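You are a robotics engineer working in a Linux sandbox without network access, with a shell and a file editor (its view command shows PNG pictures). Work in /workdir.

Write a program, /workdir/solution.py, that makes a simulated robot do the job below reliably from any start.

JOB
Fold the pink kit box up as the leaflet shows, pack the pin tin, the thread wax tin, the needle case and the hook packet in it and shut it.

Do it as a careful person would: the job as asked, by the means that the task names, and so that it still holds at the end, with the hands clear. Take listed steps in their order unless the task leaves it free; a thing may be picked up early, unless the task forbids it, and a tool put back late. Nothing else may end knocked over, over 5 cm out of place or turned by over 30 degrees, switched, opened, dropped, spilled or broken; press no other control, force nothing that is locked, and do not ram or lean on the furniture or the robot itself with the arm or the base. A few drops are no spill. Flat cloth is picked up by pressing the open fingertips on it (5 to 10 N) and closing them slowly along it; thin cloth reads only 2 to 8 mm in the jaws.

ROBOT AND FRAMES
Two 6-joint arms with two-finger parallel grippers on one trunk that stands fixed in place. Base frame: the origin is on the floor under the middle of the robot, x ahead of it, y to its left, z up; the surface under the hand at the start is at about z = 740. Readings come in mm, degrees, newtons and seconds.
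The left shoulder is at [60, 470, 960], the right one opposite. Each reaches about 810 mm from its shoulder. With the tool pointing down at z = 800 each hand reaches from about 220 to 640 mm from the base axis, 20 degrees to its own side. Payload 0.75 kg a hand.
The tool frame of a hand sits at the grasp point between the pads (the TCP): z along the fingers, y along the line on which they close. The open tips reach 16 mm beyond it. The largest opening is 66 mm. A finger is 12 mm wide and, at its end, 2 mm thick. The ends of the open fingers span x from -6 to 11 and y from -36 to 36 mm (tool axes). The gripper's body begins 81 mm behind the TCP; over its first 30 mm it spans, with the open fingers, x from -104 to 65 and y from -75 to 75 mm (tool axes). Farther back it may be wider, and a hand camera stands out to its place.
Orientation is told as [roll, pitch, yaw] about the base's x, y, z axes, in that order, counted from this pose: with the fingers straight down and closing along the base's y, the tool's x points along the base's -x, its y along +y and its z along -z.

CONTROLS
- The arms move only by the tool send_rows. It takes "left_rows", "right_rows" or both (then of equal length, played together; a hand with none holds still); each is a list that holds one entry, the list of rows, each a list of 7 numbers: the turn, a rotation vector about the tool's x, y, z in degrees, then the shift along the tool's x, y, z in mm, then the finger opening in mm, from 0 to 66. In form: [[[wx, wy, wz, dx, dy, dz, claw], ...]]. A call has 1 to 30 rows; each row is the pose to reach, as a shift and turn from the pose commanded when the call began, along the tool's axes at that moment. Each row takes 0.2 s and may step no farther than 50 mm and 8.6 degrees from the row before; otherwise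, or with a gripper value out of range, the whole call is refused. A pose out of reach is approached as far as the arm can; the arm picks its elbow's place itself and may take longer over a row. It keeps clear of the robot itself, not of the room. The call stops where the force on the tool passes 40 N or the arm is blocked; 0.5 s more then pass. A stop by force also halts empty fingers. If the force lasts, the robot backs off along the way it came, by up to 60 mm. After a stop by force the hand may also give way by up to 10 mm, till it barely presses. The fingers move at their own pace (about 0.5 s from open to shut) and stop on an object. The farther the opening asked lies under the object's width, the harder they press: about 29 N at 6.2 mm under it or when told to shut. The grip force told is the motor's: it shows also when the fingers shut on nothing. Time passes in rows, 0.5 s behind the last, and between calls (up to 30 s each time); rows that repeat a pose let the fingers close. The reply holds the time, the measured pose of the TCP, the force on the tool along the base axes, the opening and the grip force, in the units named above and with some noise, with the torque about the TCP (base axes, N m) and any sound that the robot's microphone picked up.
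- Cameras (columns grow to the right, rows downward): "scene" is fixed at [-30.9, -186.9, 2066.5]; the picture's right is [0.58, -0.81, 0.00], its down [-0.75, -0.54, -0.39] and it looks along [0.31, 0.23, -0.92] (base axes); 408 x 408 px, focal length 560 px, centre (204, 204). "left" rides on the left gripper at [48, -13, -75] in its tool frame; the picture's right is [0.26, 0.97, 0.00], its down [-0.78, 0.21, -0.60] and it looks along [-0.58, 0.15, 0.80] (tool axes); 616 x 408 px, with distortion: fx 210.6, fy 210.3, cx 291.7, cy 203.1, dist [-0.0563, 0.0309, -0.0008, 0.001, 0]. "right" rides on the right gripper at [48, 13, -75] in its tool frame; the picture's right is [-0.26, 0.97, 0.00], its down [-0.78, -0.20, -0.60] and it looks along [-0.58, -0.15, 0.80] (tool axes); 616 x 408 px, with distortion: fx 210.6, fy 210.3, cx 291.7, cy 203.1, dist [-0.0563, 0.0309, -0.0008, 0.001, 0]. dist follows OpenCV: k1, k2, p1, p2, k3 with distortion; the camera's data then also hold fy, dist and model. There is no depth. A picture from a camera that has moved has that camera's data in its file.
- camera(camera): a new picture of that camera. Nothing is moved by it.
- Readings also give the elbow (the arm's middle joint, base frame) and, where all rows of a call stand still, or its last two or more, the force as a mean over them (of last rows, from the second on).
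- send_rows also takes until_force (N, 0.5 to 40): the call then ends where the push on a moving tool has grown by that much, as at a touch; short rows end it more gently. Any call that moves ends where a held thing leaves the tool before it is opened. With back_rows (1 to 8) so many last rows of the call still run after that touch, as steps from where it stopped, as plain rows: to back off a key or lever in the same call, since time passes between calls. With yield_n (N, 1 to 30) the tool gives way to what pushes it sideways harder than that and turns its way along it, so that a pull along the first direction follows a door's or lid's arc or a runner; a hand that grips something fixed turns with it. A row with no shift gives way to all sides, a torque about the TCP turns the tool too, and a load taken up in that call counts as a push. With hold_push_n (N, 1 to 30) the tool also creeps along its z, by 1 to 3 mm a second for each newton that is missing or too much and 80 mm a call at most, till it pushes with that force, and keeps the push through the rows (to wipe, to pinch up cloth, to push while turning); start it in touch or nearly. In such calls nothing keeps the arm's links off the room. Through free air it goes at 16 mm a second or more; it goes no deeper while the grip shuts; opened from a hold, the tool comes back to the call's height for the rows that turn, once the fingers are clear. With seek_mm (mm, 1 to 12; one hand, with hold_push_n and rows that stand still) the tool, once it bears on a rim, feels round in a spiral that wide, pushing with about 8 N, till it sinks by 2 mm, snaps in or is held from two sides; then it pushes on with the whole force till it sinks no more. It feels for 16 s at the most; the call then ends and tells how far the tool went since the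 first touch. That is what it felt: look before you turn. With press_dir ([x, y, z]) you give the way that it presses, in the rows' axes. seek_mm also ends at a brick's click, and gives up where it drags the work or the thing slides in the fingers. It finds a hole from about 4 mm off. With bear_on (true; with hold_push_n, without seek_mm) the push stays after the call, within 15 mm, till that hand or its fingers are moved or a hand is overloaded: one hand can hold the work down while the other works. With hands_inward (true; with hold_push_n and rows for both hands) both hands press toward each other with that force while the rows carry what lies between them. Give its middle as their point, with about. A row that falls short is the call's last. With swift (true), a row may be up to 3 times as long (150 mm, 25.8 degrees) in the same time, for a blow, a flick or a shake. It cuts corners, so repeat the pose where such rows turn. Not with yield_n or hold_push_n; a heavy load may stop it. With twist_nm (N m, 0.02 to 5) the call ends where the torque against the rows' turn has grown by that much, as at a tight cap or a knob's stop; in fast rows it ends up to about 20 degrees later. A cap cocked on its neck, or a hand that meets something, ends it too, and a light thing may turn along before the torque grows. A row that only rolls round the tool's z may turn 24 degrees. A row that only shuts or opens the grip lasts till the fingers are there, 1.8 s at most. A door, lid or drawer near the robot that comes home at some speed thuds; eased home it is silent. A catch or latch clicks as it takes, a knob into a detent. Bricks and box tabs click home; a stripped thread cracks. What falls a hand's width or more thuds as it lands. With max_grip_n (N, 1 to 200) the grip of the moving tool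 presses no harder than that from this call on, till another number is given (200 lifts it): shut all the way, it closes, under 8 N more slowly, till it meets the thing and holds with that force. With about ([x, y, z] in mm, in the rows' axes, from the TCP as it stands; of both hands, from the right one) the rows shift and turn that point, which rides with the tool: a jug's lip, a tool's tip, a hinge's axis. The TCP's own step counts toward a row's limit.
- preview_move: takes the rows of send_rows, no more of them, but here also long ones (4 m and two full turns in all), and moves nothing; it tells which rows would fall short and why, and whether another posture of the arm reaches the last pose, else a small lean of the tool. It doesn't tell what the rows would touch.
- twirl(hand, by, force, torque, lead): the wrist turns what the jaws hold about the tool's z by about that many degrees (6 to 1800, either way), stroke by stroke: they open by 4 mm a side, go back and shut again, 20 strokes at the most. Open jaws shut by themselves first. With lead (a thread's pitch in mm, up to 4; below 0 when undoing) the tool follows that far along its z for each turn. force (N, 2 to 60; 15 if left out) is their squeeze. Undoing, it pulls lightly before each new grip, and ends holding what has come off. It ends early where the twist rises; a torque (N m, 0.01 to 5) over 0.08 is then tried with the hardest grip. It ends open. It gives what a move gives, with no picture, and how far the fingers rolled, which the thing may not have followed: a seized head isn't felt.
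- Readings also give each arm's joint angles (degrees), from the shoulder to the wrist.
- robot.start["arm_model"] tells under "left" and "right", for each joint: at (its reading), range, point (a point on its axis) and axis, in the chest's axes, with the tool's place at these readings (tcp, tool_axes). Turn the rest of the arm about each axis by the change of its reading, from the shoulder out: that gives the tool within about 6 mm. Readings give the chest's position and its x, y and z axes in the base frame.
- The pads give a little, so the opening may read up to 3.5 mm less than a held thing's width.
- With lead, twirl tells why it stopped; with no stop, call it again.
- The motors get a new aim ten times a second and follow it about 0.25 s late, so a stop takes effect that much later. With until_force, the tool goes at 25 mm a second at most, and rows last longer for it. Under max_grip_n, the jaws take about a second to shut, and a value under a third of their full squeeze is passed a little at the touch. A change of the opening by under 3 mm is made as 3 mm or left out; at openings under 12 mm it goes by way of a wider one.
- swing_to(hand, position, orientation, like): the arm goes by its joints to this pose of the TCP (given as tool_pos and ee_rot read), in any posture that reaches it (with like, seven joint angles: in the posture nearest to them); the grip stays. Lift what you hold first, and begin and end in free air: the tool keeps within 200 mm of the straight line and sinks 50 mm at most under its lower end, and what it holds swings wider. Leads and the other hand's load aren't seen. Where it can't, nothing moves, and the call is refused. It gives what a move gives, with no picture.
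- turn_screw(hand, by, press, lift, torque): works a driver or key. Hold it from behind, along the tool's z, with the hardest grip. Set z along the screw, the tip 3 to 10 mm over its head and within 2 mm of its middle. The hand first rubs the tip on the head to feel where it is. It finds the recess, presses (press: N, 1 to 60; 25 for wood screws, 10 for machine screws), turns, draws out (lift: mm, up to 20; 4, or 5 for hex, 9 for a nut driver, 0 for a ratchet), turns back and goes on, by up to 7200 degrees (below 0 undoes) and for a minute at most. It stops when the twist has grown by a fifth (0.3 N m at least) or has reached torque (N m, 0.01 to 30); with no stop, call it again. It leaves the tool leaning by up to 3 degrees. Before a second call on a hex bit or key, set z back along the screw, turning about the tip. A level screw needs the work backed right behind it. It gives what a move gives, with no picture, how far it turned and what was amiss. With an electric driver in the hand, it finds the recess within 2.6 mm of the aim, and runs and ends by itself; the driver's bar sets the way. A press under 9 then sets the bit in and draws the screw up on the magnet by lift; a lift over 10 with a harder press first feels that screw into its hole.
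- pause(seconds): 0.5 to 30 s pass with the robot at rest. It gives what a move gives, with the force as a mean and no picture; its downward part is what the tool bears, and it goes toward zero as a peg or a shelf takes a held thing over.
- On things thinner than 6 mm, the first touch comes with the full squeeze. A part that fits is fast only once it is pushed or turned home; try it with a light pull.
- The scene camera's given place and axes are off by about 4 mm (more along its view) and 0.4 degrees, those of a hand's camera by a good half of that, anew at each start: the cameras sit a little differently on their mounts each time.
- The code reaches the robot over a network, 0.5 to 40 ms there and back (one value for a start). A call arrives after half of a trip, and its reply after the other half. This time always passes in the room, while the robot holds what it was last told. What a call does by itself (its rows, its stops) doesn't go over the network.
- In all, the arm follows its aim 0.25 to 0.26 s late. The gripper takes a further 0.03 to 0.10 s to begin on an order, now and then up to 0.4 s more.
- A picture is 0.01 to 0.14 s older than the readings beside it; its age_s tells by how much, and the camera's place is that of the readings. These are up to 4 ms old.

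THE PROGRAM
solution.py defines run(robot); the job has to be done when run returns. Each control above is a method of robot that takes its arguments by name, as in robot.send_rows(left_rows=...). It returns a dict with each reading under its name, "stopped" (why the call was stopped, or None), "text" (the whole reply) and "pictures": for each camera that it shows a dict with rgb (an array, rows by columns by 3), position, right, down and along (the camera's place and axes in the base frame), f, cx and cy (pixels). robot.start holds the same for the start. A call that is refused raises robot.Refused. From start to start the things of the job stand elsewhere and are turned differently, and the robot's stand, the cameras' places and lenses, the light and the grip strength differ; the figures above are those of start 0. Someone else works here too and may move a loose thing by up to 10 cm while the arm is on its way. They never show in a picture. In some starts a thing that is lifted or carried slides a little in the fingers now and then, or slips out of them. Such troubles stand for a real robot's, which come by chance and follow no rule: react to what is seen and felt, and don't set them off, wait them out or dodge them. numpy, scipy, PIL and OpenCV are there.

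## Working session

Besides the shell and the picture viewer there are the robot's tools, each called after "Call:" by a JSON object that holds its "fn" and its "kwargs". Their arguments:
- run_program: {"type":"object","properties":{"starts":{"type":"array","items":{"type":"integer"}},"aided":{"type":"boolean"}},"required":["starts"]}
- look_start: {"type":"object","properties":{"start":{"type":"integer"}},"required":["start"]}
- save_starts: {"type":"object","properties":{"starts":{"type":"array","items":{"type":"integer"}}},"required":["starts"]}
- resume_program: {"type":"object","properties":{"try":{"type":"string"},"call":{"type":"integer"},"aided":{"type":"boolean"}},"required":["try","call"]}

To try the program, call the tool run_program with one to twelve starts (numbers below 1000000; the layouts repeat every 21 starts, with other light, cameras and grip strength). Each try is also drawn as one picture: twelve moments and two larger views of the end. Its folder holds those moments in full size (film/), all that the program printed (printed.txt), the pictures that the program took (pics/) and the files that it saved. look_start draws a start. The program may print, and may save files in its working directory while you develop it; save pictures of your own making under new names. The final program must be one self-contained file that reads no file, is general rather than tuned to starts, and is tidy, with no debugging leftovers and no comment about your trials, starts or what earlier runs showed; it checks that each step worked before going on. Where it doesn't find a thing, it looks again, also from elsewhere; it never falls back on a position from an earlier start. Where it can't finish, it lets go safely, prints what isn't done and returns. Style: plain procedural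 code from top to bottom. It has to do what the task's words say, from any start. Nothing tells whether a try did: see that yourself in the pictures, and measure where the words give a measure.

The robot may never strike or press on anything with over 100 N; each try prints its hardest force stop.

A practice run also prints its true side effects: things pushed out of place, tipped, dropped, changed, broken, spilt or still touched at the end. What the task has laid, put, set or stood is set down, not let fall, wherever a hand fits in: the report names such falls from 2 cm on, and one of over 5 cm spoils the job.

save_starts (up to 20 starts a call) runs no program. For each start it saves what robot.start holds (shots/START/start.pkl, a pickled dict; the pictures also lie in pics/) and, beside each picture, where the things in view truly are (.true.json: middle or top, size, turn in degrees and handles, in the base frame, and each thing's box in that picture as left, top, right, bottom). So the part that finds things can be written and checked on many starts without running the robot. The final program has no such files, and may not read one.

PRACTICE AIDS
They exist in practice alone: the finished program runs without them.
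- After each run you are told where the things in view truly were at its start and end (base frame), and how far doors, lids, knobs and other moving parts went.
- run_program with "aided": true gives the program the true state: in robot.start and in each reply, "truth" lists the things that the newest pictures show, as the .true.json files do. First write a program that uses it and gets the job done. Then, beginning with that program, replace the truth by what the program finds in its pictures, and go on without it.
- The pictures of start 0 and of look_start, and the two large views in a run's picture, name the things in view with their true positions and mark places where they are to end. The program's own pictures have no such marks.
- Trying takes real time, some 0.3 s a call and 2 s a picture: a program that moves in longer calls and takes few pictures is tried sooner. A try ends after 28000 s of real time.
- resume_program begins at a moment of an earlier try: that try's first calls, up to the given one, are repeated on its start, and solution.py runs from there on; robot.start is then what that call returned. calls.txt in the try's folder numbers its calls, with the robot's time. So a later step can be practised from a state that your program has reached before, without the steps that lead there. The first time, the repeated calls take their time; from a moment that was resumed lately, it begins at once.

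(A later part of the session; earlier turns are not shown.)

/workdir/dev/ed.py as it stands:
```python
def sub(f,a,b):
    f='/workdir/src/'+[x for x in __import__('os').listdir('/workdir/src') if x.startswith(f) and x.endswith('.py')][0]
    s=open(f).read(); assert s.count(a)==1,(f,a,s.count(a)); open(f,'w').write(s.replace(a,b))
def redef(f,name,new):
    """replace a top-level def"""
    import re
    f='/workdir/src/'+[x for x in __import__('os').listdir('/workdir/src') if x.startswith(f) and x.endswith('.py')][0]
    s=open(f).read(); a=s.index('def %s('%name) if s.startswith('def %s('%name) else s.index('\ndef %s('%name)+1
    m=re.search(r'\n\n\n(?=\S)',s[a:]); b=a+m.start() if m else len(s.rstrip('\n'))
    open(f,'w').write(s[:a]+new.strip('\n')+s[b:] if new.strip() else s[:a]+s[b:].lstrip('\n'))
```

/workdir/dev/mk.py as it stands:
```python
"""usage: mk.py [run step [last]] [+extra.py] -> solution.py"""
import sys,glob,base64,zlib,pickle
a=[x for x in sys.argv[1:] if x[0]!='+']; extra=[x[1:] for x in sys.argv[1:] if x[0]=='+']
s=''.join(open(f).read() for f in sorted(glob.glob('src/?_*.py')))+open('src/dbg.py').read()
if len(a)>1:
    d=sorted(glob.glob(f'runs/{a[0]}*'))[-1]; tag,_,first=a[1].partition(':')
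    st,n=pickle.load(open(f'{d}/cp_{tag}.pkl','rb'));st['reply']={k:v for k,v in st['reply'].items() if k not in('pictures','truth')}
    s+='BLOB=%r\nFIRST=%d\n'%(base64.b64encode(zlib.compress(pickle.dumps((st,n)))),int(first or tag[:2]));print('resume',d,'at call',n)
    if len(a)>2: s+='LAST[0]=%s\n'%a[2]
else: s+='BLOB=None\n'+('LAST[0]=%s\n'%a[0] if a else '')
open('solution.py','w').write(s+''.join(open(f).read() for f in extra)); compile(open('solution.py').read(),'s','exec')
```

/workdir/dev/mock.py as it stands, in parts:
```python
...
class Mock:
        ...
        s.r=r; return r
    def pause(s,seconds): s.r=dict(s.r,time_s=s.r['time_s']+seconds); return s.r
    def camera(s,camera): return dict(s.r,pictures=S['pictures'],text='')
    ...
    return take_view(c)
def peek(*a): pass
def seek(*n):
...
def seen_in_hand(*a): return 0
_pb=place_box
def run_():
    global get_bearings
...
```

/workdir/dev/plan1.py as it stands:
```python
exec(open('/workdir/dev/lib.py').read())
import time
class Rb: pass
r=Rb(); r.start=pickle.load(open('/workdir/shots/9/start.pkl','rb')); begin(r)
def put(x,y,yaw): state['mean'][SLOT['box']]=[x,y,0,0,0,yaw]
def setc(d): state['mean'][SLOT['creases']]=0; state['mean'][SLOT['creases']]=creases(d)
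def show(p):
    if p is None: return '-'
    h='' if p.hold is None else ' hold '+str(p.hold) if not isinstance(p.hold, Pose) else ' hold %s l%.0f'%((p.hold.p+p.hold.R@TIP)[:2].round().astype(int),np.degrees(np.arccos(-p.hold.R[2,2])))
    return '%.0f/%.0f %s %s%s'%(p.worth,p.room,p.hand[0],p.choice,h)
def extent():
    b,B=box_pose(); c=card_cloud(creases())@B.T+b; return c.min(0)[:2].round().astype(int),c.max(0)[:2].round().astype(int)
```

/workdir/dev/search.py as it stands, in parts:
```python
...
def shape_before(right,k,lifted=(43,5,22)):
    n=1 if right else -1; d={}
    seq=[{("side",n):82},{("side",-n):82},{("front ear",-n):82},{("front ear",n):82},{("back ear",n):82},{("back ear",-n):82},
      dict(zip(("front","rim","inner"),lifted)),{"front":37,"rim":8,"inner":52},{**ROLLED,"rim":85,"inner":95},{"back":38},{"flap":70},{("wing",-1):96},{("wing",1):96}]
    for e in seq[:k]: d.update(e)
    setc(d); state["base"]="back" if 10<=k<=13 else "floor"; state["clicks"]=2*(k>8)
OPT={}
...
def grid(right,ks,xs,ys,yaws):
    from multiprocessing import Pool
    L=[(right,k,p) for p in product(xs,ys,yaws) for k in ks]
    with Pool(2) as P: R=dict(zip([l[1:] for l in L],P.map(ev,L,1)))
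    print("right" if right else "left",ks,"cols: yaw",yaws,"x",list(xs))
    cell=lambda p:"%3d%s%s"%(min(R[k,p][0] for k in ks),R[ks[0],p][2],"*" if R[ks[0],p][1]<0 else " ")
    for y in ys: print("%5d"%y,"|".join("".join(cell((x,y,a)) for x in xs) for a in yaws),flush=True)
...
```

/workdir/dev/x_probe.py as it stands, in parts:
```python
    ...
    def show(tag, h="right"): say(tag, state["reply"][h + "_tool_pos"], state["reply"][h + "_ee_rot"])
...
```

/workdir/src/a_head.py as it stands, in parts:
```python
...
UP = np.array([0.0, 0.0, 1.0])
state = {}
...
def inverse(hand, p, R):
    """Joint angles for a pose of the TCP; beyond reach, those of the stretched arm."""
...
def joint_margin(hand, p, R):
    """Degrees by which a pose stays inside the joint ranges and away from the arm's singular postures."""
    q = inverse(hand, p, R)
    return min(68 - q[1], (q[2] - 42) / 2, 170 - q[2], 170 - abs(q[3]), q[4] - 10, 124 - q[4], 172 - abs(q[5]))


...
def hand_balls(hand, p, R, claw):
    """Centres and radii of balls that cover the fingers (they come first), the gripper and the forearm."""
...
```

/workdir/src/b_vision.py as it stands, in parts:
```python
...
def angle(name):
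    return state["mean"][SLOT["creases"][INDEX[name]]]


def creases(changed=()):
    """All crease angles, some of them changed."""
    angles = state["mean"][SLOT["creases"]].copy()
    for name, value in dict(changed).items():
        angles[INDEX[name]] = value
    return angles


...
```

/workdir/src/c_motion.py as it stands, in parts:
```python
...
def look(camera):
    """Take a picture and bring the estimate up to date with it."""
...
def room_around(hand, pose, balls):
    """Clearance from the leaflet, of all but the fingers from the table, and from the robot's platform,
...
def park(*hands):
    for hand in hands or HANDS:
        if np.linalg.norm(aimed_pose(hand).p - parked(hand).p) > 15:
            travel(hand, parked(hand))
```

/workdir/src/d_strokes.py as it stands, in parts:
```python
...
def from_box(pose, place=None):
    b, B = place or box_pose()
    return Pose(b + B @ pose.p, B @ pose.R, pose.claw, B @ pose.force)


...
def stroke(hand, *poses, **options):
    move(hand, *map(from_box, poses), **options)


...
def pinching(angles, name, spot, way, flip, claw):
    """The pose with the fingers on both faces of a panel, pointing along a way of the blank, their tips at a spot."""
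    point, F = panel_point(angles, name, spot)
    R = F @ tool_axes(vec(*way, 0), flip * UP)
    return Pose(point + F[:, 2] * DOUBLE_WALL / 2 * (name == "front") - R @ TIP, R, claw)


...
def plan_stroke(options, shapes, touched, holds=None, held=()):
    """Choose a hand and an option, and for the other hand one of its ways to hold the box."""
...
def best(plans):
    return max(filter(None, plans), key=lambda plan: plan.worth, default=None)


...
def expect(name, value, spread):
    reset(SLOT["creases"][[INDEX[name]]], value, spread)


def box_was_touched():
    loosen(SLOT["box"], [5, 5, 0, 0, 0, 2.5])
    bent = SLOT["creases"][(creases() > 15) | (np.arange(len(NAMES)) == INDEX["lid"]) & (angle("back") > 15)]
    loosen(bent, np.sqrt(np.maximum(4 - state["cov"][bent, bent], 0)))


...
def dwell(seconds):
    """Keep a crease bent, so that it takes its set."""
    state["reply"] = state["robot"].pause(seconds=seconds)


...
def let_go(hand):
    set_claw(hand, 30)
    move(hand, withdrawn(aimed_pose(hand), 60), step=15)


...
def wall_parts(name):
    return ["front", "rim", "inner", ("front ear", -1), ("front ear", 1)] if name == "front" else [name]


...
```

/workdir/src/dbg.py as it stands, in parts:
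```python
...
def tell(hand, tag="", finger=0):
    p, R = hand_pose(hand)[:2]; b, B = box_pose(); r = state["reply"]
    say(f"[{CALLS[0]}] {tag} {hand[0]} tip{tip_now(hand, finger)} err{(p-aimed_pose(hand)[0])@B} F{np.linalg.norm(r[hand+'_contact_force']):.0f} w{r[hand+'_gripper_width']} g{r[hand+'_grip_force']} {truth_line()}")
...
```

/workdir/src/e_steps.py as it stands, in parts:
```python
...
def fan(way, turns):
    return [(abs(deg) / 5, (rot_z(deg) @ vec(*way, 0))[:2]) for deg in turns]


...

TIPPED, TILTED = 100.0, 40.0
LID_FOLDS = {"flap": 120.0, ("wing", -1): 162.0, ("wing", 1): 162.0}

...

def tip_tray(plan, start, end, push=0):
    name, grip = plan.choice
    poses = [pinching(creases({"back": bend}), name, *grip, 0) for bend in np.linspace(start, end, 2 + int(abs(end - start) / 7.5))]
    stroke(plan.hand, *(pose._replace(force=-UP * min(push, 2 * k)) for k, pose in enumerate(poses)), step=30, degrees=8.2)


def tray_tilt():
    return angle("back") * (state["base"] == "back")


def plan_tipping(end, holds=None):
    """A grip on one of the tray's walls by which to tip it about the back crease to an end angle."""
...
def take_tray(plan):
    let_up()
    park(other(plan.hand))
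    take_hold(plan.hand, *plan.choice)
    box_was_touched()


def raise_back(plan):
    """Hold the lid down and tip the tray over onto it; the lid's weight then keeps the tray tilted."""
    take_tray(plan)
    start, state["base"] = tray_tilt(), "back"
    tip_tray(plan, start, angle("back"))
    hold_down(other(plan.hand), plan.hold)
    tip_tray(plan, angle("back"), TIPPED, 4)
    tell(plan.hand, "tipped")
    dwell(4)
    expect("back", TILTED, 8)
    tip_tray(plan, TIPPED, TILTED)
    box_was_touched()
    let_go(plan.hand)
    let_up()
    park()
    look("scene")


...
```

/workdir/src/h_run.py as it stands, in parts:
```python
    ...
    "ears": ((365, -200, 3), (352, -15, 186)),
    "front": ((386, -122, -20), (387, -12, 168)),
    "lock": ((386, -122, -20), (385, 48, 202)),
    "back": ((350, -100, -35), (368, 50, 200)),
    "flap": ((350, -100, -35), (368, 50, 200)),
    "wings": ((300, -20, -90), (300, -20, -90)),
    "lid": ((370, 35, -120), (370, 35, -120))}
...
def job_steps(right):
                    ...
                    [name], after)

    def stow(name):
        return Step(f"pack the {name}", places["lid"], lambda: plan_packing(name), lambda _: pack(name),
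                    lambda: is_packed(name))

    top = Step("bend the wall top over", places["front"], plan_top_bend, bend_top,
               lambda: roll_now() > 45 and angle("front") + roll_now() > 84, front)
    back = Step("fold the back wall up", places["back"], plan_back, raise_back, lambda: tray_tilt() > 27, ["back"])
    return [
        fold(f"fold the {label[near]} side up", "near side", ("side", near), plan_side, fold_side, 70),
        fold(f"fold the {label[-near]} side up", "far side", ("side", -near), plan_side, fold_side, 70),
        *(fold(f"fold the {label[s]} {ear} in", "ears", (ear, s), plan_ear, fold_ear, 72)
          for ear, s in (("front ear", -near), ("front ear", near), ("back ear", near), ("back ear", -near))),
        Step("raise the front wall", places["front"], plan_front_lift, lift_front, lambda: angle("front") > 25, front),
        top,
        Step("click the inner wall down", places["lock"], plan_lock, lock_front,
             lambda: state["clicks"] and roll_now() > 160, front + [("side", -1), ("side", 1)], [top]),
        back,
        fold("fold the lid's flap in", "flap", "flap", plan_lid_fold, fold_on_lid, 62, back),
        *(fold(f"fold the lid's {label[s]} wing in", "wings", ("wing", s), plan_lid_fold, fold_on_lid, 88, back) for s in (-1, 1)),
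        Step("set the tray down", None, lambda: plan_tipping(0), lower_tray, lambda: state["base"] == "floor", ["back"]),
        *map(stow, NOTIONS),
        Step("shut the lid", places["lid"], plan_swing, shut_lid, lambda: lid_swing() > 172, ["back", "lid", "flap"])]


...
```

```bash
cd /workdir && sed -n '/the back wall, the wings/,$p' bak/src_058/e_steps.py | head -80; for s in 5 3 8; do echo "--- $s"; awk '/===== fold the back/,/DONE fold the back/' runs/058_start$s/dbg.txt | cut -c1-230 | grep -v "^CP" | head -24; done
```

```text
# ---------------------------------------------------------------- the back wall, the wings and the flap

LID_FOLDS = {"flap": 120.0, ("wing", -1): 162.0, ("wing", 1): 162.0}


def wall_grips():
    """Grips (cost, wall, spot, way) on the tray's three standing walls."""
    turns = (0, -15, 15, -30, 30, -45, 45, -55, 55)
    return ([(cost / 2, ("side", s), (s * 112, y), way) for s in (-1, 1) for y in (-25, 0, 25) for cost, way in fan((-s, 0), turns)]
            + [(4 + cost / 2, "front", (x, -88), way) for x in (-45, 0, 45) for cost, way in fan((0, 1), turns)])


def tipped(name, grip, bends, claw=0):
    return [pinching(creases({"back": bend}), name, *grip, claw) for bend in bends]


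def plan_tipping(end):
    plans, trees = [], {name: wall_tree(name) for name in {grip[1] for grip in wall_grips()}}
    for (cost, name, spot, way), flip, hand in product(wall_grips(), (-1, 1), HANDS):
        poses = tipped(name, (spot, way, flip), np.linspace(angle("back"), end, 5), 20)
        plans += rate(hand, [(cost, (name, (spot, way, flip)), poses)], [(trees[name],) * 2] + [(FREE, FREE)] * 4, 1)
    return best(plans)


def take_tray(end):
    plan = chosen(plan_tipping(end), "tip the tray")
    let_up()
    park(other(plan.hand))
    take_hold(plan.hand, *plan.choice)
    return plan


def raise_back():
    """Tip the tray over onto the lid, which the mat keeps flat; the lid's weight then holds it up."""
    state["base"] = "back"
    plan = take_tray(103)
    poses = tipped(*plan.choice, np.linspace(angle("back"), 103, 14))
    stroke(plan.hand, *(pose._replace(force=-UP * min(4, 2 * k)) for k, pose in enumerate(poses)), step=30, degrees=8.2)
    tell(plan.hand, "tipped"); dwell(4); tell(plan.hand, "held")
    stroke(plan.hand, *tipped(*plan.choice, np.linspace(103, 48, 8)), step=30, degrees=8.2)
    expect("back", 44, 10)
    box_was_touched()
    let_go(plan.hand)
    park()
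    look("scene")


def lower_tray():
    """Set the tray down on its floor, which lifts the lid."""
    plan = take_tray(0)
    stroke(plan.hand, *tipped(*plan.choice, np.linspace(angle("back"), 0, 8)), step=30, degrees=8.2)
    state["base"] = "floor"
    expect("back", 38, 10)
    expect("lid", 0, 3)
    box_was_touched()
    let_go(plan.hand)
    park()
    look("scene")


def plan_lid_fold(name):
    if name == "flap":
        edges = [(Edge(name, name, (x, 292.2), 176), [(x, 170), (x, 140)]) for x in (0, -40, 40)]
    else:
        edges = [(Edge(name, name, (name[1] * 132.2, y), 122), [(0, y), (-name[1] * 40, y), (-name[1] * 65, y)]) for y in (195, 180, 215)]
    return best(plan_lift(edge, LID_FOLDS[name], presses(*spots)) for edge, spots in edges)


def fold_on_lid(name):
    """Fold a wing or the flap flat on the lid, from where it springs back to a little beyond square."""
    plan = chosen(plan_lid_fold(name), "fold a flap of the lid")
    get_ready(plan, vec(*(4 * np.array(PANELS[name][2])), -18))
    lift_edge(plan, LID_FOLDS[name], 7 if name == "flap" else 6)
    tell(plan.hand, "bent"); dwell(5); peek(plan.hand); tell(plan.hand, "held")
    ease_off(plan, LID_FOLDS[name])
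    look(plan.hand)
--- 5
===== fold the back wall up 0
take hold of the box PLAN 25/25 r (('side', -1), ((-112, 25), array([1., 0.]), -1))
[292] look right 731/556+62 EST [382.8 -126.2 -20.3] TRUE (383,-128,2,-20)
[298] look right 683/504+52 EST [355.9 -101.4 -34.3] TRUE (355,-104,2,-34)
tip the tray PLAN 7/7 l (('side', -1), ((-112, -25), array([1., 0.]), 1))
[301] look left 480/331+35 EST [356.8 -103.6 -34.4] TRUE (355,-104,2,-34)
[304] tipped l tip[-95.8 97.6 66.3] err[0.8 -11. 12.2] F24 w1.9 g29.1 (403,-35,69,-40,t71) back=71
[305] held l tip[-95.6 98.2 66.] err[1.1 -10.4 12.2] F22 w1.9 g29.4 (403,-35,69,-40,t71) back=71
[310] look scene 245/445+63 EST [356.7 -91.3 -38.] back=38 TRUE (374,-75,1,-37)
DONE fold the back wall up EST [356.7 -91.3 -38.] front=88 rim=88 inner=90 back=38 ssi-=92 fea-=90 bea-=82 ssi+=92 fea+=90 bea+=81 TRUE (374,-75,1,-37) front=89 rim=88 inner=91 lid=-1 ssi-=89 bea-=82 ssi+=89
--- 3
===== fold the back wall up 0
take hold of the box PLAN 25/25 r (('side', -1), ((-112, 25), array([1., 0.]), -1))
[298] look right 678/524+41 EST [384.1 -124. -19.8] TRUE (388,-128,2,-20)
[304] look right 674/494+40 EST [352.9 -103. -34.5] TRUE (357,-107,2,-35)
tip the tray PLAN 7/7 l (('side', -1), ((-112, -25), array([1., 0.]), 1))
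[307] look left 501/342+35 EST [354.2 -105.4 -34.7] TRUE (357,-107,2,-35)
[310] tipped l tip[-101.3 93.8 54.7] err[-5. -14.7 -0.3] F19 w2.2 g24.0 (404,-33,61,-43,t56) back=56
[311] held l tip[-101.1 94.4 54.7] err[-4.8 -14.1 -0.1] F16 w2.2 g24.3 (404,-33,61,-43,t57) back=57
MISHAP the box is not where it was expected
===== fold the back wall up 1
find_box scene 409 474 [374.5 -64.9 -39.7] back=9 TRUE (381,-70,1,-36)
[319] look scene 422/471+62 EST [374.2 -66.4 -39.4] back=7 TRUE (381,-70,1,-36)
take hold of the box PLAN 25/25 l (('side', -1), ((-112, 0), array([1., 0.]), -1))
[321] look left 95/179+31 EST [375.5 -66.9 -38.9] back=5 TRUE (381,-70,1,-36) back=19
[327] look left 220/138+34 EST [358.1 -87.3 -34.5] back=5 TRUE (355,-103,1,-34) back=20
take hold of the box PLAN 25/25 l (('side', -1), ((-112, 25), array([1., 0.]), -1))
[329] look left 180/182+36 EST [358.7 -87.2 -34.1] back=5 TRUE (355,-103,1,-34) back=20
[335] look left 192/184+31 EST [352.4 -100.2 -33.8] back=5 TRUE (350,-115,1,-34) back=20
tip the tray PLAN 11/11 l (('side', -1), ((-112, -25), array([1., 0.]), 1))
[337] look left 420/291+46 EST [352.6 -100.6 -34.1] back=2 TRUE (350,-115,1,-34) back=20
[340] tipped l tip[-92.7 103.5 55.4] err[3. -5. 0.3] F15 w2.0 g24.0 (405,-37,83,-37,t92) back=81
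[341] held l tip[-92.5 104.2 55.2] err[3.3 -4.3 0.4] F12 w2.0 g23.8 (406,-36,83,-37,t92) back=81
[346] look scene 452/550+63 EST [349.7 -103.4 -35.9] back=1 TRUE (354,-105,1,-35)
===== fold the back wall up 2
--- 8
===== fold the back wall up 0
take hold of the box PLAN 25/25 r (('side', -1), ((-112, 25), array([1., 0.]), -1))
[301] look right 727/519+60 EST [386.1 -125.7 -20.2] TRUE (386,-129,2,-20)
[307] look right 678/501+52 EST [350.4 -101.1 -34.8] TRUE (351,-105,2,-35)
tip the tray PLAN 9/9 l (('side', -1), ((-112, -25), array([1., 0.]), 1))
[310] look left 503/350+35 EST [350.9 -102.6 -34.8] TRUE (351,-105,2,-35)
[313] tipped l tip[-97.6 94.4 64.6] err[-1.2 -14.2 10.1] F24 w1.8 g29.0 (398,-35,68,-40,t68) back=68
[314] held l tip[-96.9 95.6 64.] err[-0.4 -13. 10.] F23 w1.8 g28.8 (399,-34,68,-40,t68) back=68
[319] look scene 159/294+81 EST [350.4 -100.7 -36.6] TRUE (372,-72,1,-37)
===== fold the back wall up 1
find_box scene 305 292 [373.3 -69.5 -37.9] back=1 TRUE (372,-72,1,-37)
[321] look scene 315/292+81 EST [372.6 -69.7 -38.1] back=2 TRUE (372,-72,1,-37)
take hold of the box PLAN 25/25 l (('side', -1), ((-112, 25), array([1., 0.]), -1))
[323] look left 159/160+41 EST [372. -68.7 -38.] back=2 TRUE (372,-72,1,-37) back=24
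[329] look left 216/190+47 EST [345.2 -102.6 -34.1] back=2 TRUE (352,-103,1,-35) back=24
tip the tray PLAN 12/12 l (('side', -1), ((-112, -25), array([1., 0.]), 1))
[331] look left 510/344+40 EST [347.1 -100.4 -34.4] TRUE (352,-103,1,-35) back=24
[334] tipped l tip[-94.9 100.2 62.4] err[1.2 -8.3 7.8] F20 w2.0 g28.9 (393,-37,74,-38,t92) back=91
[335] held l tip[-94.7 100.5 62.] err[1.4 -8.1 7.7] F18 w1.8 g29.1 (393,-37,75,-38,t93) back=91
[340] look scene 480/441+79 EST [351.2 -88.1 -35.7] back=39 TRUE (361,-78,46,-36,t38)
DONE fold the back wall up EST [351.2 -88.1 -35.7] front=88 rim=89 inner=90 back=39 ssi-=92 fea-=90 bea-=82 ssi+=92 fea+=90 bea+=81 TRUE (361,-78,46,-36,t38) front=89 rim=85 inner=94 ssi-=89 fea-=90 bea-=85 ssi+=89
```

```bash
cd /workdir && ls view | head -50; ls runs | head -80 | tr '\n' ' '; ls runs/058_start8 | head -20
```

```text
a.png
cal005.pkl
pts.npy
r0.png
s0.png
scenes_a.png
scenes_b.png
002_start0 003_start9 004_start9 005_start9 006_start9 007_start3 007_start9 008_start9 009_start9 010_start9 011_start9 012_start9 013_start9 014_start9 015_start9 016_start9 017_start9 018_start9 019_start9 020_start9 021_start9 022_start9 023_start9 024_start9 025_start9 026_start9 027_start9 028_start9 029_start9 030_start9 031_start9 032_start9 033_start9 034_start9 035_start9 036_start9 037_start9 038_start9 039_start9 040_start9 041_start9 042_start9 043_start9 044_start9 045_start9 046_start9 047_start9 048_start9 049_start9 050_start9 051_start9 052_start9 053_start9 054_start9 055_start9 056_start3 056_start4 057_start3 057_start4 058_start0 058_start1 058_start2 058_start3 058_start5 058_start6 058_start7 058_start8 059_start1 calls.txt
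cp_00.pkl
cp_01.pkl
cp_02.pkl
cp_03.pkl
cp_04.pkl
cp_05.pkl
cp_06.pkl
cp_07.pkl
cp_08.pkl
cp_09.pkl
cp_09_1.pkl
cp_10.pkl
cp_11.pkl
cp_12.pkl
cp_13.pkl
cp_14.pkl
cp_15.pkl
cp_16.pkl
cp_16_1.pkl
```

View /workdir/view/r0.png

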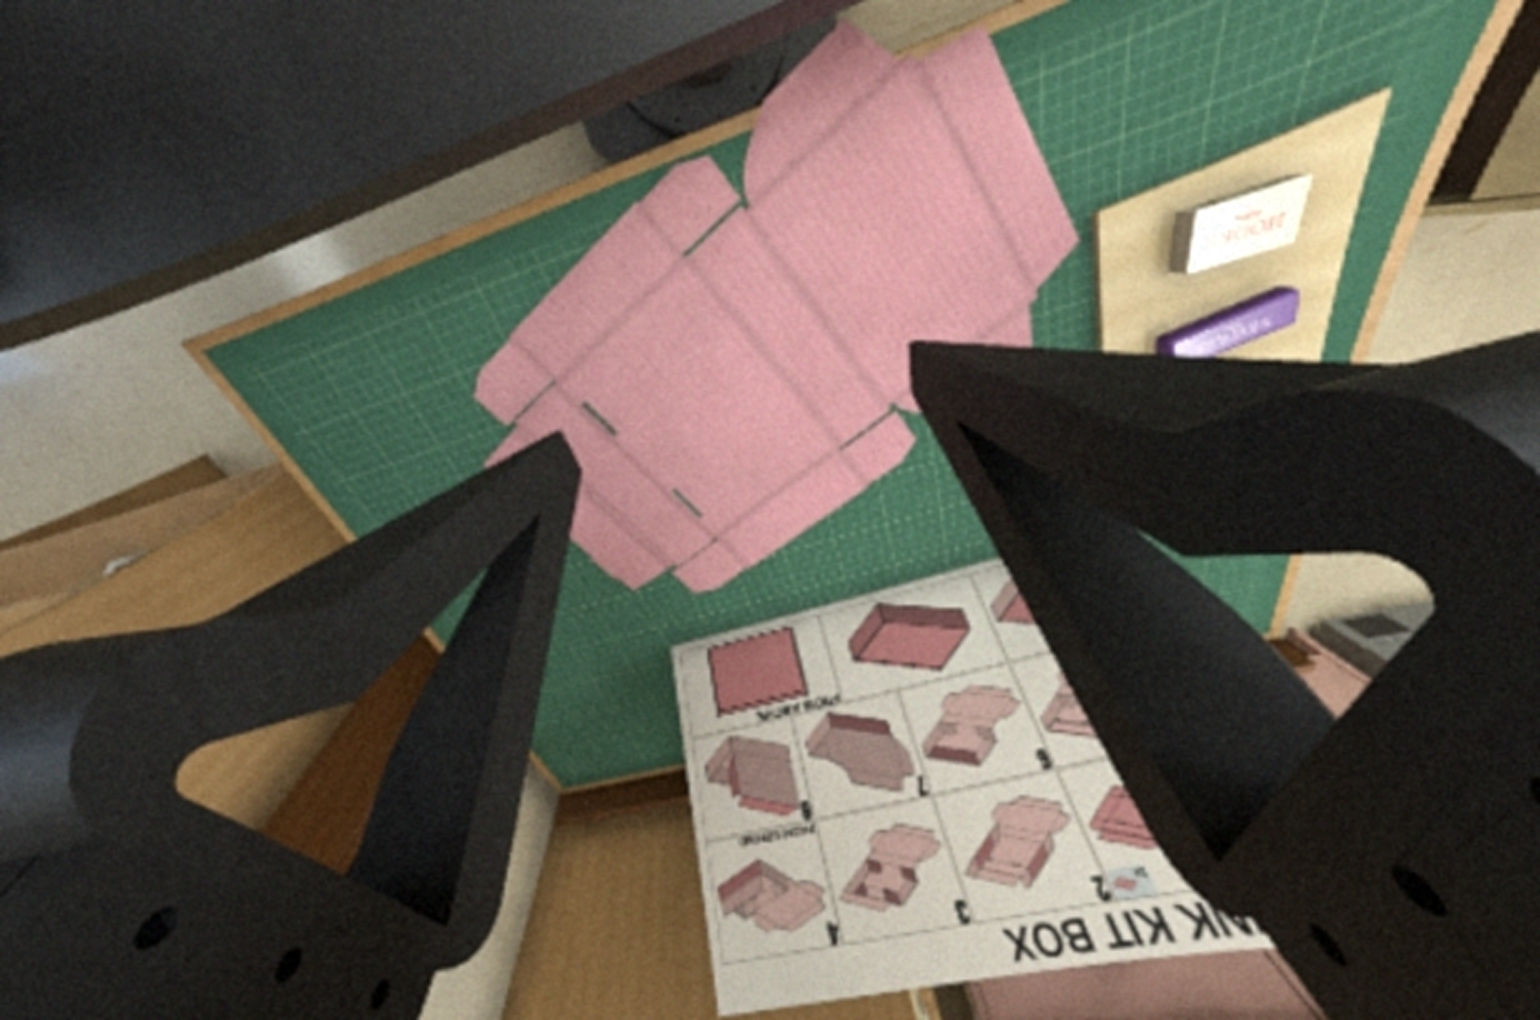

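```bash
cd /workdir && for d in runs/05[0-8]_start*; do grep -H -A6 "tipped" $d/dbg.txt 2>/dev/null | grep -E "held|look scene" | sed -E 's/.*(held|look scene).*(\([0-9]+,-?[0-9]+,[0-9]+,-?[0-9]+[^)]*\).*)/\1 \2/' | tr '\n' ' ' | sed "s|^|$d |" | cut -c1-260; echo; done | grep held; grep -h -B1 -A3 "===== fold the lid's flap" runs/058_start[238]/dbg.txt | grep -E "DONE|look" | cut -c1-250
```

```text
runs/051_start9 held (424,-14,78,-37,t98) back=91 lid=7 look scene (377,-64,50,-37,t43) 
runs/057_start4 held (400,-36,73,-159,t86) back=86 look scene (379,17,40,-160,t33) back=34 
runs/058_start2 held (393,-21,73,-156,t86) back=86 look scene (371,23,40,-158,t33) back=34 
runs/058_start3 held (404,-33,61,-43,t57) back=57 look scene (381,-70,1,-36) held (406,-36,83,-37,t92) back=81 look scene (354,-105,1,-35) look scene (354,-105,1,-35) held (403,-39,77,-38,t96) back=91 look scene (364,-88,48,-37,t40) 
runs/058_start5 held (403,-35,69,-40,t71) back=71 look scene (374,-75,1,-37) 
runs/058_start8 held (399,-34,68,-40,t68) back=68 look scene (372,-72,1,-37) look scene (372,-72,1,-37) held (393,-37,75,-38,t93) back=91 look scene (361,-78,46,-36,t38) 
DONE fold the back wall up EST [371.3 34. 201.9] front=89 rim=87 inner=90 back=33 ssi-=91 fea-=90 bea-=81 ssi+=90 fea+=90 bea+=82 TRUE (371,23,40,-158,t33) front=90 rim=79 inner=100 back=34 lid=-2 ssi+=90 bea+=85
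[321] look right 394/214+54 EST [371.4 33.9 201.9] TRUE (371,23,40,-158,t33) lid=-2
[369] look scene 519/477+75 EST [366.3 45.1 200.7] flap=-4 TRUE (365,35,41,-159,t34)
[410] look scene 506/463+81 EST [367.9 44.1 200.7] flap=-3 TRUE (366,34,41,-159,t34)
[451] look scene 507/469+77 EST [368.2 43.7 200.7] flap=-3 TRUE (366,34,41,-159,t34)
DONE fold the back wall up EST [351.2 -96.8 -37.4] front=89 rim=87 inner=87 back=39 ssi-=92 fea-=90 bea-=82 ssi+=92 fea+=90 bea+=81 TRUE (364,-88,48,-37,t40) front=90 rim=83 inner=96 flap=1 ssi-=90 fea-=90 ssi+=89 bea+=85
[361] look right 254/427+16 EST [351.2 -96.7 -37.3] TRUE (364,-88,48,-37,t40) lid=3 flap=1
DONE fold the back wall up EST [351.2 -88.1 -35.7] front=88 rim=89 inner=90 back=39 ssi-=92 fea-=90 bea-=82 ssi+=92 fea+=90 bea+=81 TRUE (361,-78,46,-36,t38) front=89 rim=85 inner=94 ssi-=89 fea-=90 bea-=85 ssi+=89
[342] look left 553/395+32 EST [351.1 -87.4 -35.8] TRUE (361,-78,46,-36,t38)
```

```bash
cd /workdir && cat > /tmp/g1.py <<'E'
exec(open('dev/search.py').read())
import time;t=time.time()
_wg=wall_grips
def wall_grips():
    turns = (0, -15, 15, -30, 30, -45, 45, -55, 55)
    return [(cost / 2, "front", (x, -88), way) for x in (-45, 0, 45) for cost, way in fan((0, 1), turns)]
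def plan_back(): return plan_tipping(TIPPED)
grid(False,[9],range(300,440,40),range(-200,80,40),[-100,-75,-50,-25,0,25])
print(time.time()-t)
grid(True,[9],range(300,440,40),range(-160,120,40),[155,180,205,230,255,280])
print(time.time()-t)
E
OMP_NUM_THREADS=1 timeout 570 python3 /tmp/g1.py
```

```text
left [9] cols: yaw [-100, -75, -50, -25, 0, 25] x [300, 340, 380, 420]
 -200  -9-  -9x  -9x  -9x | -6r  -9x  -9x  -9x | -9x  -9-  -9x  -9x | -9x  -9-  -9-  -9x | -9x  -3r   3r  -4r | -9x  -9x  -9x  -2r 
 -160  -9-  -9x  -9x  -9x | -6r  -9x  -9x  -9x | -9x  -9-  -9x  -9x | -9x  -9-  -9-  -9x | -9x  -3r  -6r  -7r | -9x  -9x  -9x  -3r 
 -120  -9-  -9x  -9x  -9x | -6r  -9x  -9x  -9x | -9x   7l  -9x  -9x | -9x* -9-* -9-  -9x | -9x* -9-* -9-* -9-*| -9x  -9x  -9x  -3r*
  -80  -9-  -9x  -9x  -9x | -9-  -9x  -9x  -9x | -9x   7l  -9x  -9x | -9x*  3l* 10l* -9x*| -9x* -9-* -9-* -9-*| -9x  -9x* -9x* -4r*
  -40  -9-  -9x  -9x  -9x | -9-  -9x  -9x  -9x | -9x*  7l* -9x* -9x*| -9x*  8l* 16l* -9x*| -9x* -9-* -9-* -9-*| -9x* -9x* -9x* -9-*
    0  -9-  -9x  -9x  -9x | -9-  -9x  -9x  -9x | -9x* 14l* -9x* -9x*| -9x* 25l* 25l* -9x*| -9x*  3l*  0l* -7l*| -9x* -9x* -9x* -9-*
   40  -9-  -9x  -9x  -9x | -9-* -9x* -9x* -9x*| -9x* 15l* -9x* -9x*| -9x* 25l* 19l* -9x*| -9x* 24l* 17l* 17l*| -9x* -9x* -9x* -9-*
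9.317188024520874
right [9] cols: yaw [155, 180, 205, 230, 255, 280] x [300, 340, 380, 420]
 -160  -9x  -9x  -9x  25r | -9x  25r  25r  25r | -9x  25r  25r  25r | -9x  22r  -9x  -9x | -7r  -9x  -9x  -9x | -9r  -9x  -9x  -9x 
 -120  -9x  -9x  -9x  23r | -9x  25r  25r  25r | -9x  25r  25r  -9x | -9x  20r  -9x  -9x | -5r  -9x  -9x  -9x | -9r  -9x  -9x  -9x 
  -80  -9x  -9x  -9x   4r | -9x  25r  25r  24r | -9x  25r  25r  -9x | -9x  17r  -9x  -9x | -4r  -9x  -9x  -9x | -9-  -9x  -9x  -9x 
  -40  -9x  -9x  -9x  -9- | -9x  24r  17r  19r | -9x  25r  25r  -9x | -9x  15r  -9x  -9x | -9-  -9x  -9x  -9x | -9-  -9x  -9x  -9x 
    0  -9x  -9x  -9x  -9- | -9x   3r   0r  -7r | -9x  25r  25r  -9x | -9x  14r  -9x  -9x | -9-  -9x  -9x  -9x | -9-  -9x  -9x  -9x 
   40  -9x  -9x  -9x  -9- | -9x  -9-  -9-  -9- | -9x   8r  16r  -9x | -9x   7r  -9x  -9x | -9-  -9x  -9x  -9x | -9-* -9x* -9x  -9x 
   80  -9x  -9x  -9x* -4l*| -9x  -9-  -9-  -9- | -9x*  3r* 10r* -9x | -9x   7r* -9x* -9x*| -9-  -9x* -9x* -9x*| -9-* -9x* -9x* -9x*
19.01495623588562
```

```bash
cd /workdir && cat > /tmp/g1.py <<'E'
exec(open('dev/search.py').read())
import time;t=time.time()
_wg=wall_grips
def wall_grips():
    turns = (0, -15, 15, -30, 30, -45, 45, -55, 55)
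    return [(cost / 2, "front", (x, -88), way) for x in (-45, 0, 45) for cost, way in fan((0, 1), turns)]
def plan_back(): return plan_tipping(TIPPED)
for TIPPED in (100,96):
  grid(False,[9],range(320,370,15),range(-120,0,20),[-65,-58,-51,-44,-37,-30])
put(340,-70,-48); shape_before(False,9); p=plan_back(); print(show(p))
state["base"]="back"
for b in np.linspace(0,TIPPED,4):
    pose=from_box(pinching(creases({"back":b}),p.choice[0],*p.choice[1],20)); print(inverse(p.hand,pose.p,pose.R),joint_margin(p.hand,pose.p,pose.R),room_around(p.hand,pose,hand_balls(p.hand,*pose[:3])))
E
OMP_NUM_THREADS=1 timeout 570 python3 /tmp/g1.py
```

```text
left [9] cols: yaw [-65, -58, -51, -44, -37, -30] x [320, 335, 350, 365]
 -120  -9x  -9x  -9x  -9x | -4l  -9x  -9x  -9x | -3l   2l  -9x  -9x | -3l   5l   1l  -9x | -5l  -9l  -6l   9l | -9-  -9-  -2l   1l 
 -100  -9x  -9x  -9x  -9x | -4l  -9x  -9x  -9x | -3l   1l  -9x  -9x | -3l   7l  14l  -9x |  0l   8l   5l   9l |  0l* -4l* -2l* 13l*
  -80  -9x  -9x  -9x  -9x | -6l  -9x  -9x  -9x |  3l   1l  -9x  -9x |  7l*  7l  15l  -9x |  0l* 15l* 15l* 15l*|  7l* 11l*  9l* 11l*
  -60  -9x  -9x  -9x  -9x | -6l  -9x  -9x  -9x |  8l*  1l* -9x  -9x | 15l* 15l* 15l* -9x*| 12l* 15l* 15l* 21l*|  7l* 13l* 14l* 14l*
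  -40  -9x  -9x  -9x  -9x | -6l* -9x* -9x  -9x | 12l*  7l* -9x* -9x*| 15l* 15l* 15l* -9x*| 19l* 17l* 14l* 25l*| 14l* 14l* 14l* 24l*
  -20  -9x* -9x* -9x  -9x |  1l* -9x* -9x* -9x*| 15l* 11l* -9x* -9x*| 15l* 18l* 15l* -9x*| 19l* 25l* 24l* 25l*| 23l* 21l* 19l* 25l*
left [9] cols: yaw [-65, -58, -51, -44, -37, -30] x [320, 335, 350, 365]
 -120  -9x  -9x  -9x  -9x | -4l  -9x  -9x  -9x | -3l   1l  -9x  -9x | -3l   5l   1l  -9x | -5l  -9l  -6l   9l | -9-  -9-  -2l   1l 
 -100  -9x  -9x  -9x  -9x | -6l  -9x  -9x  -9x |  1l   1l  -9x  -9x | -3l   7l  14l  -9x |  0l   8l   5l   9l |  0l* -4l* -2l* 13l*
  -80  -9x  -9x  -9x  -9x | -6l  -9x  -9x  -9x |  8l   3l  -9x  -9x |  7l*  7l  15l  -9x |  0l* 15l* 15l* 15l*|  7l* 11l*  9l* 12l*
  -60  -9x  -9x  -9x  -9x | -6l  -9x  -9x  -9x | 13l*  8l* -9x  -9x | 15l* 15l* 15l* -9x*| 12l* 15l* 15l* 21l*|  7l* 14l* 14l* 14l*
  -40  -9x  -9x  -9x  -9x |  2l* -9x* -9x  -9x | 15l* 12l* -9x* -9x*| 15l* 20l* 16l* -9x*| 19l* 17l* 14l* 25l*| 14l* 14l* 14l* 24l*
  -20  -9x* -9x* -9x  -9x |  7l* -9x* -9x* -9x*| 15l* 15l* -9x* -9x*| 15l* 23l* 19l* -9x*| 19l* 25l* 24l* 25l*| 23l* 21l* 19l* 25l*
7/10 l ('front', ((45, -88), array([0.5 , 0.87]), 1))
[ 70.75  61.4   49.16 -16.59  42.62  32.32] 3.5808595676314923 33.51161888502988
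[57.86 48.37 66.42 40.62 34.26 -9.23] 12.209441550709784 105.48348745180158
[ 43.57  50.41  69.26  82.11  55.33 -35.22] 13.628335417135055 94.18704102502522
[ 33.52  65.81  58.6  103.29  80.18 -33.26] 2.1921530931663398 47.5688987403006
```

```bash
cd /workdir && cat > /tmp/e.py <<'E'
exec(open('dev/ed.py').read())
redef('e','wall_grips','''def wall_grips():
    """Grips (cost, wall, spot, way) on the tray's three standing walls."""
    return ([(cost / 2, ("side", s), (s * 112, y), way) for s in (-1, 1) for y in (-25, 0, 25) for cost, way in fan((-s, 0), WIDE_FAN)]
            + front_grips())


def front_grips():
    return [(4 + cost / 2, "front", (x, -88), way) for x in (-55, -30, 0, 30, 55) for cost, way in fan((0, 1), WIDE_FAN)]''')
sub('e','TIPPED, TILTED = 100.0, 40.0\n','TIPPED, TILTED = 99.0, 40.0\nWIDE_FAN = 0, -15, 15, -30, 30, -45, 45, -55, 55\n')
redef('e','tip_tray','''def tip_tray(plan, start, end):
    name, grip = plan.choice
    stroke(plan.hand, *(pinching(creases({"back": bend}), name, *grip, 0)._replace(force=-UP * np.interp(bend, [60, 90], [0, 3]))
                        for bend in np.linspace(start, end, 2 + int(abs(end - start) / 7.5))), step=30, degrees=8.2)''')
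redef('e','plan_tipping','''def plan_tipping(grips, end):
    """A grip on one of the tray's walls by which to tip it about the back crease to an end angle."""
    shapes, options = [creases({"back": bend}) for bend in np.linspace(tray_tilt(), end, 4)], {}
    base, state["base"] = state["base"], "back"
    for (cost, name, spot, way), flip in product(grips, (-1, 1)):
        options.setdefault(name, []).append(
            (cost, (name, (spot, way, flip)), [pinching(shape, name, spot, way, flip, 20) for shape in shapes]))
    plan = best(plan_stroke(options[name], shapes, wall_parts(name)) for name in options)
    state["base"] = base
    return plan''')
redef('e','plan_back','')
redef('e','raise_back','''def raise_back(plan):
    """Tip the tray over onto the lid, which the mat keeps flat; the lid's weight then keeps the tray tilted."""
    take_tray(plan)
    start, state["base"] = tray_tilt(), "back"
    tip_tray(plan, start, TIPPED)
    tell(plan.hand, "tipped")
    dwell(5)
    expect("back", TILTED, 8)
    tip_tray(plan, TIPPED, TILTED + 3)
    box_was_touched()
    let_go(plan.hand)
    park()
    look("scene")''')
sub('h','''places["back"], plan_back, raise_back, lambda: tray_tilt() > 27, ["back"])''','''places["back"], lambda: plan_tipping(front_grips(), TIPPED), raise_back,
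                lambda: tray_tilt() > 27, ["back"])''')
sub('h','lambda: plan_tipping(0)','lambda: plan_tipping(wall_grips(), 0)')
E
python3 /tmp/e.py; cat > /tmp/g1.py <<'E'
exec(open('dev/search.py').read())
for k in (9,10):
  grid(False,[k],range(335,380,15),range(-110,-50,15),[-47,-41,-35])
  grid(True,[k],range(345,400,15),range(-40,70,20),[194,202,210,218])
E
OMP_NUM_THREADS=1 timeout 570 python3 /tmp/g1.py
```

```text
left [9] cols: yaw [-47, -41, -35] x [335, 350, 365]
 -110   5l  -9x  -9x |  7l   6l  -9x | -3l   8l   9l 
  -95   6l  -9x  -9x | 10l  14l  -9x |  9l*  8l  18l 
  -80  14l  -9x  -9x | 10l* 15l* -9x | 15l* 15l* 21l*
  -65  15l* -9x* -9x*| 15l* 19l* -9x*| 15l* 15l* 20l*
right [9] cols: yaw [194, 202, 210, 218] x [345, 360, 375, 390]
  -40  25r  25r  25r  25r | 25r  25r  25r  25r | 25r  25r  25r  -9x | 25r  25r  -9x  -9x 
  -20  25r  25r  25r  25r | 25r  25r  25r  25r | 25r  25r  25r  -9x | 25r  25r  -9x  -9x 
    0  25r  23r  25r  24r | 25r  25r  25r  25r | 24r  25r  25r  -9x | 25r  24r  -9x  -9x 
   20  16r  20r  18r  15r | 23r  21r  25r  24r | 22r  25r  25r  -9x | 25r  25r  -9x  -9x 
   40   8r  10r   7r   3r | 14r  18r  17r  15r | 22r  19r  25r  -9x | 20r  25r  -9x  -9x 
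   60  -1r  -6r  -9-  -9- | 10r   9r   8r  10r | 15r  15r  17r  -9x | 19r* 17r* -9x  -9x 
left [10] cols: yaw [-47, -41, -35] x [335, 350, 365]
 -110   8l  -9x  -9x | 18l  14l  -9x | 19l  18l  18l 
  -95  10l  -9x  -9x | 17l  18l  -9x | 23l* 17l  18l 
  -80  15l  -9x  -9x | 17l* 18l* -9x | 23l* 20l* 18l*
  -65  16l* -9x* -9x*| 16l* 17l* -9x*| 23l* 23l* 17l*
right [10] cols: yaw [194, 202, 210, 218] x [345, 360, 375, 390]
  -40  -5r  -4r  -4r  -4r | -1r  -7r  -7r  -8r | -7r  -8r  -8r  -9x | -2r  -7r  -9x  -9x 
  -20   8r   3r   0r  -2r |  6r   0r  -3r  -3r |  5r   2r  -4r  -9x |  6r  -1r  -9x  -9x 
    0  18r  14r  10r   5r | 15r  12r   7r   1r | 13r  11r   6r  -9x | 15r  11r  -9x  -9x 
   20  19r  20r  19r  15r | 17r  16r  17r  13r | 15r  13r  14r  -9x | 15r  14r  -9x  -9x 
   40  20r  20r  20r  20r | 19r  18r  18r  18r | 20r  19r  15r  -9x | 20r  19r  -9x  -9x 
   60  22r  20r  20r  20r | 20r  20r  18r  18r | 22r  21r  20r  -9x | 19r  19r  -9x  -9x 
```

```bash
cd /workdir && cat > /tmp/e.py <<'E'
exec(open('dev/ed.py').read())
sub('h','''    "back": ((350, -100, -35), (368, 50, 200)),
    "flap": ((350, -100, -35), (368, 50, 200)),
''','''    "back": ((358, -92, -37), (368, 30, 205)),
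''')
sub('h','''flap in", "flap", "flap"''','''flap in", "back", "flap"''')
E
python3 /tmp/e.py; cat > /tmp/g1.py <<'E'
exec(open('dev/search.py').read())
OPT['lifted']=(48,9,11)
grid(True,[6,7],range(370,420,15),range(-70,50,22),[160,168,180,192,202])
grid(True,[8],range(370,420,15),range(0,100,22),[186,194,202,210])
E
OMP_NUM_THREADS=1 timeout 578 python3 /tmp/g1.py
```

```text
right [6, 7] cols: yaw [160, 168, 180, 192, 202] x [370, 385, 400, 415]
  -70  -9x  -9x   2l  -2l |  9l   7l   4l   1l | -5l  -9l  -9l  -9l |  1l  -1l   4l  -1l |  5l   5l   5l  -9x 
  -48  -9x  -9x   8l   5l | 11l  11l  11l  11l |  0l   1l  -2l  -6l | -1l  -8l   6l   2l |  1l  -2l  -7l  -9x 
  -26  -9x  -9x   7l  11l | 11l  11l  11l  11l |  1l  11l  10l   7l | -5l  -8l  -9l  -9l | -9l  -9l  -9l  -9x 
   -4  -9x* -9x* 14l* 10l*|  6l* 11l* 11l* 11l*| 12l  11l  11l* 11l*|  4l*  0l   5l   1l | -8l* -9l* -9l* -9x*
   18  -9x* -9x* 15l* 11l*|  9l* 10l*  8l* 11l*|  8l* 11l* 10l* 10l*| 10l*  7l*  4l* 11l*|  4l*  3l*  0l* -9x*
   40  -9x* -9x* 11l*  9l*| 11l* 10l*  9l* 10l*|  4l*  9l* 11l*  6l*| 15l*  9l*  9l* 12l*| 10l*  7l*  4l* -9x*
right [8] cols: yaw [186, 194, 202, 210] x [370, 385, 400, 415]
    0  -9-  -9-  -9-  -9- | -8l  -9-  -9-  -9- |  9l   3l  -8l  -9x |  9l  -9x  -9x  -9x 
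   22  -9-  -9-  -9-  -9- |  5l  -5l  -9-  -9- |  9l   9l   4l  -9x |  9l  -9x  -9x  -9x 
   44  -1l  -9-  -9-  -9- |  9l   6l  -4l  -9- |  9l   9l  13l  -9x |  9l* -9x* -9x* -9x 
   66   9l*  0l* -9-* -9- |  9l* 14l*  6l* -5l |  9l* 16l* 19l* -9x*|  9l* -9x* -9x* -9x*
   88   9l*  9l* -1l* -9-*| 10l* 20l* 14l*  5l*|  9l* 16l* 21l* -9x*|  9l* -9x* -9x* -9x*
```

```bash
cd /workdir && cat > /tmp/e.py <<'E'
exec(open('dev/ed.py').read())
sub('h','(387, -12, 168)','(390, -36, 168)')
sub('h','(385, 48, 202)','(392, 48, 202)')
s=open('dev/mock.py').read()
s=s.replace("_pb=place_box\n","").replace("    def pause(","""    def swing_to(s,hand,position,orientation,like): s.r=dict(s.r,**{hand+'_tool_pos':position,hand+'_ee_rot':orientation}); return s.r
    def pause(""")
s=s.replace("def peek","""_fb=find_box
def find_box(v,yaws): return _fb(v,yaws) if len(yaws)==60 else True
def peek""")
open('dev/mock.py','w').write(s)
E
python3 /tmp/e.py; python3 dev/mk.py; export OMP_NUM_THREADS=1; (time python3 dev/mock.py 3 v) 2>&1 | cut -c1-150 | tail -70
```

```text
===== fold the left side up 0
PLAN 25/25 l [0 200] l0 hold [0 -30] l0
PLAN 10/15 r ((-144.4, 40), 20, 1) hold [40 40] l45
===== fold the right side up 0
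PLAN 8/10 r (('side', -1), ((-124, 40), array([1., 0.]), -1))
PLAN 14/19 r ((144.4, 40), 15, 1) hold [-40 40] l25
===== fold the right front ear in 0
PLAN 25/25 r (('side', 1), ((124, 0), array([-1., 0.]), -1))
PLAN 24/25 r ((124, -102), array([-1., 0.]), 1) hold [0 150] l15
===== fold the left front ear in 0
PLAN 32/24 r ((-124, -102), array([1., 0.]), 1) hold [0 150] l15
===== fold the left back ear in 0
PLAN 17/18 r ((-124, 102), array([1., 0.]), -1) hold [0 230] l15
===== fold the right back ear in 0
PLAN 32/24 r ((124, 102), array([-1., 0.]), -1) hold [0 230] l15
===== raise the front wall 0
PLAN 25/25 r (('side', 1), ((124, 0), array([-1., 0.]), -1))
PLAN 17/23 r ((0, -170.9), 25, -1) hold [0 35] l35
===== bend the wall top over 0
PLAN 25/25 r ((0, -146), array([0., 1.]), -1)
===== click the inner wall down 0
PLAN 21/20 r (1, 1) hold ((-122, 35), array([1. , -0.3]), -1)
PLAN 9/21 l [-55 -70] l38
MISHAP the fingertips missed the wall's top
===== click the inner wall down 1
===== fold the back wall up 0
PLAN 25/25 r (('side', -1), ((-112, 0), array([1., 0.]), -1))
PLAN 7/14 l ('front', ((-30, -88), array([0.5, 0.9]), 1))
===== fold the lid's flap in 0
PLAN 15/17 l ((-40, 292.2), 25, 1) hold [-40 140] l25
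===== fold the lid's left wing in 0
PLAN 25/25 l (('side', -1), ((-112, -25), array([1., 0.]), 1))
PLAN 22/25 l ((-132.2, 180), 25, 1) hold [40 180] l25
===== fold the lid's right wing in 0
PLAN 17/20 r ((132.2, 215), 25, -1) hold [-40 215] l25
===== set the tray down 0
PLAN 25/25 r (('side', 1), ((112, -25), array([-1., 0.]), 1))
===== pack the pin tin 0
PLAN 25/25 l (('side', -1), ((-112, -25), array([1., 0.]), -1))
PLAN 25/25 l (30, 0, 0)
PLAN 25/25 l (30, 0, 0)
===== pack the thread wax tin 0
PLAN 25/25 l (0, 0, 0)
PLAN 25/25 l (0, 0, 0)
===== pack the needle case 0
PLAN 25/25 l (0, 180, 0)
PLAN 25/25 l (0, 180, 0)
===== pack the hook packet 0
PLAN 18/23 l (0, 180, -15)
PLAN 18/23 l (0, 180, -15)
===== shut the lid 0
PLAN 18/25 r (1, 30, 180) hold (-30, -1)
MISHAP the fingertips missed the wall's top
===== shut the lid 1
PLAN 18/25 r (1, 30, 180) hold (-30, -1)
MISHAP the fingertips missed the wall's top
===== shut the lid 2
PLAN 18/25 r (1, 30, 180) hold (-30, -1)
MISHAP the fingertips missed the wall's top
===== shut the lid 3
PLAN 18/25 r (1, 30, 180) hold (-30, -1)
MISHAP the fingertips missed the wall's top
===== shut the lid 4
PLAN 18/25 r (1, 30, 180) hold (-30, -1)
MISHAP the fingertips missed the wall's top
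 [478] 799.2999999999987

real	0m39.190s
user	0m38.957s
sys	0m0.208s
```

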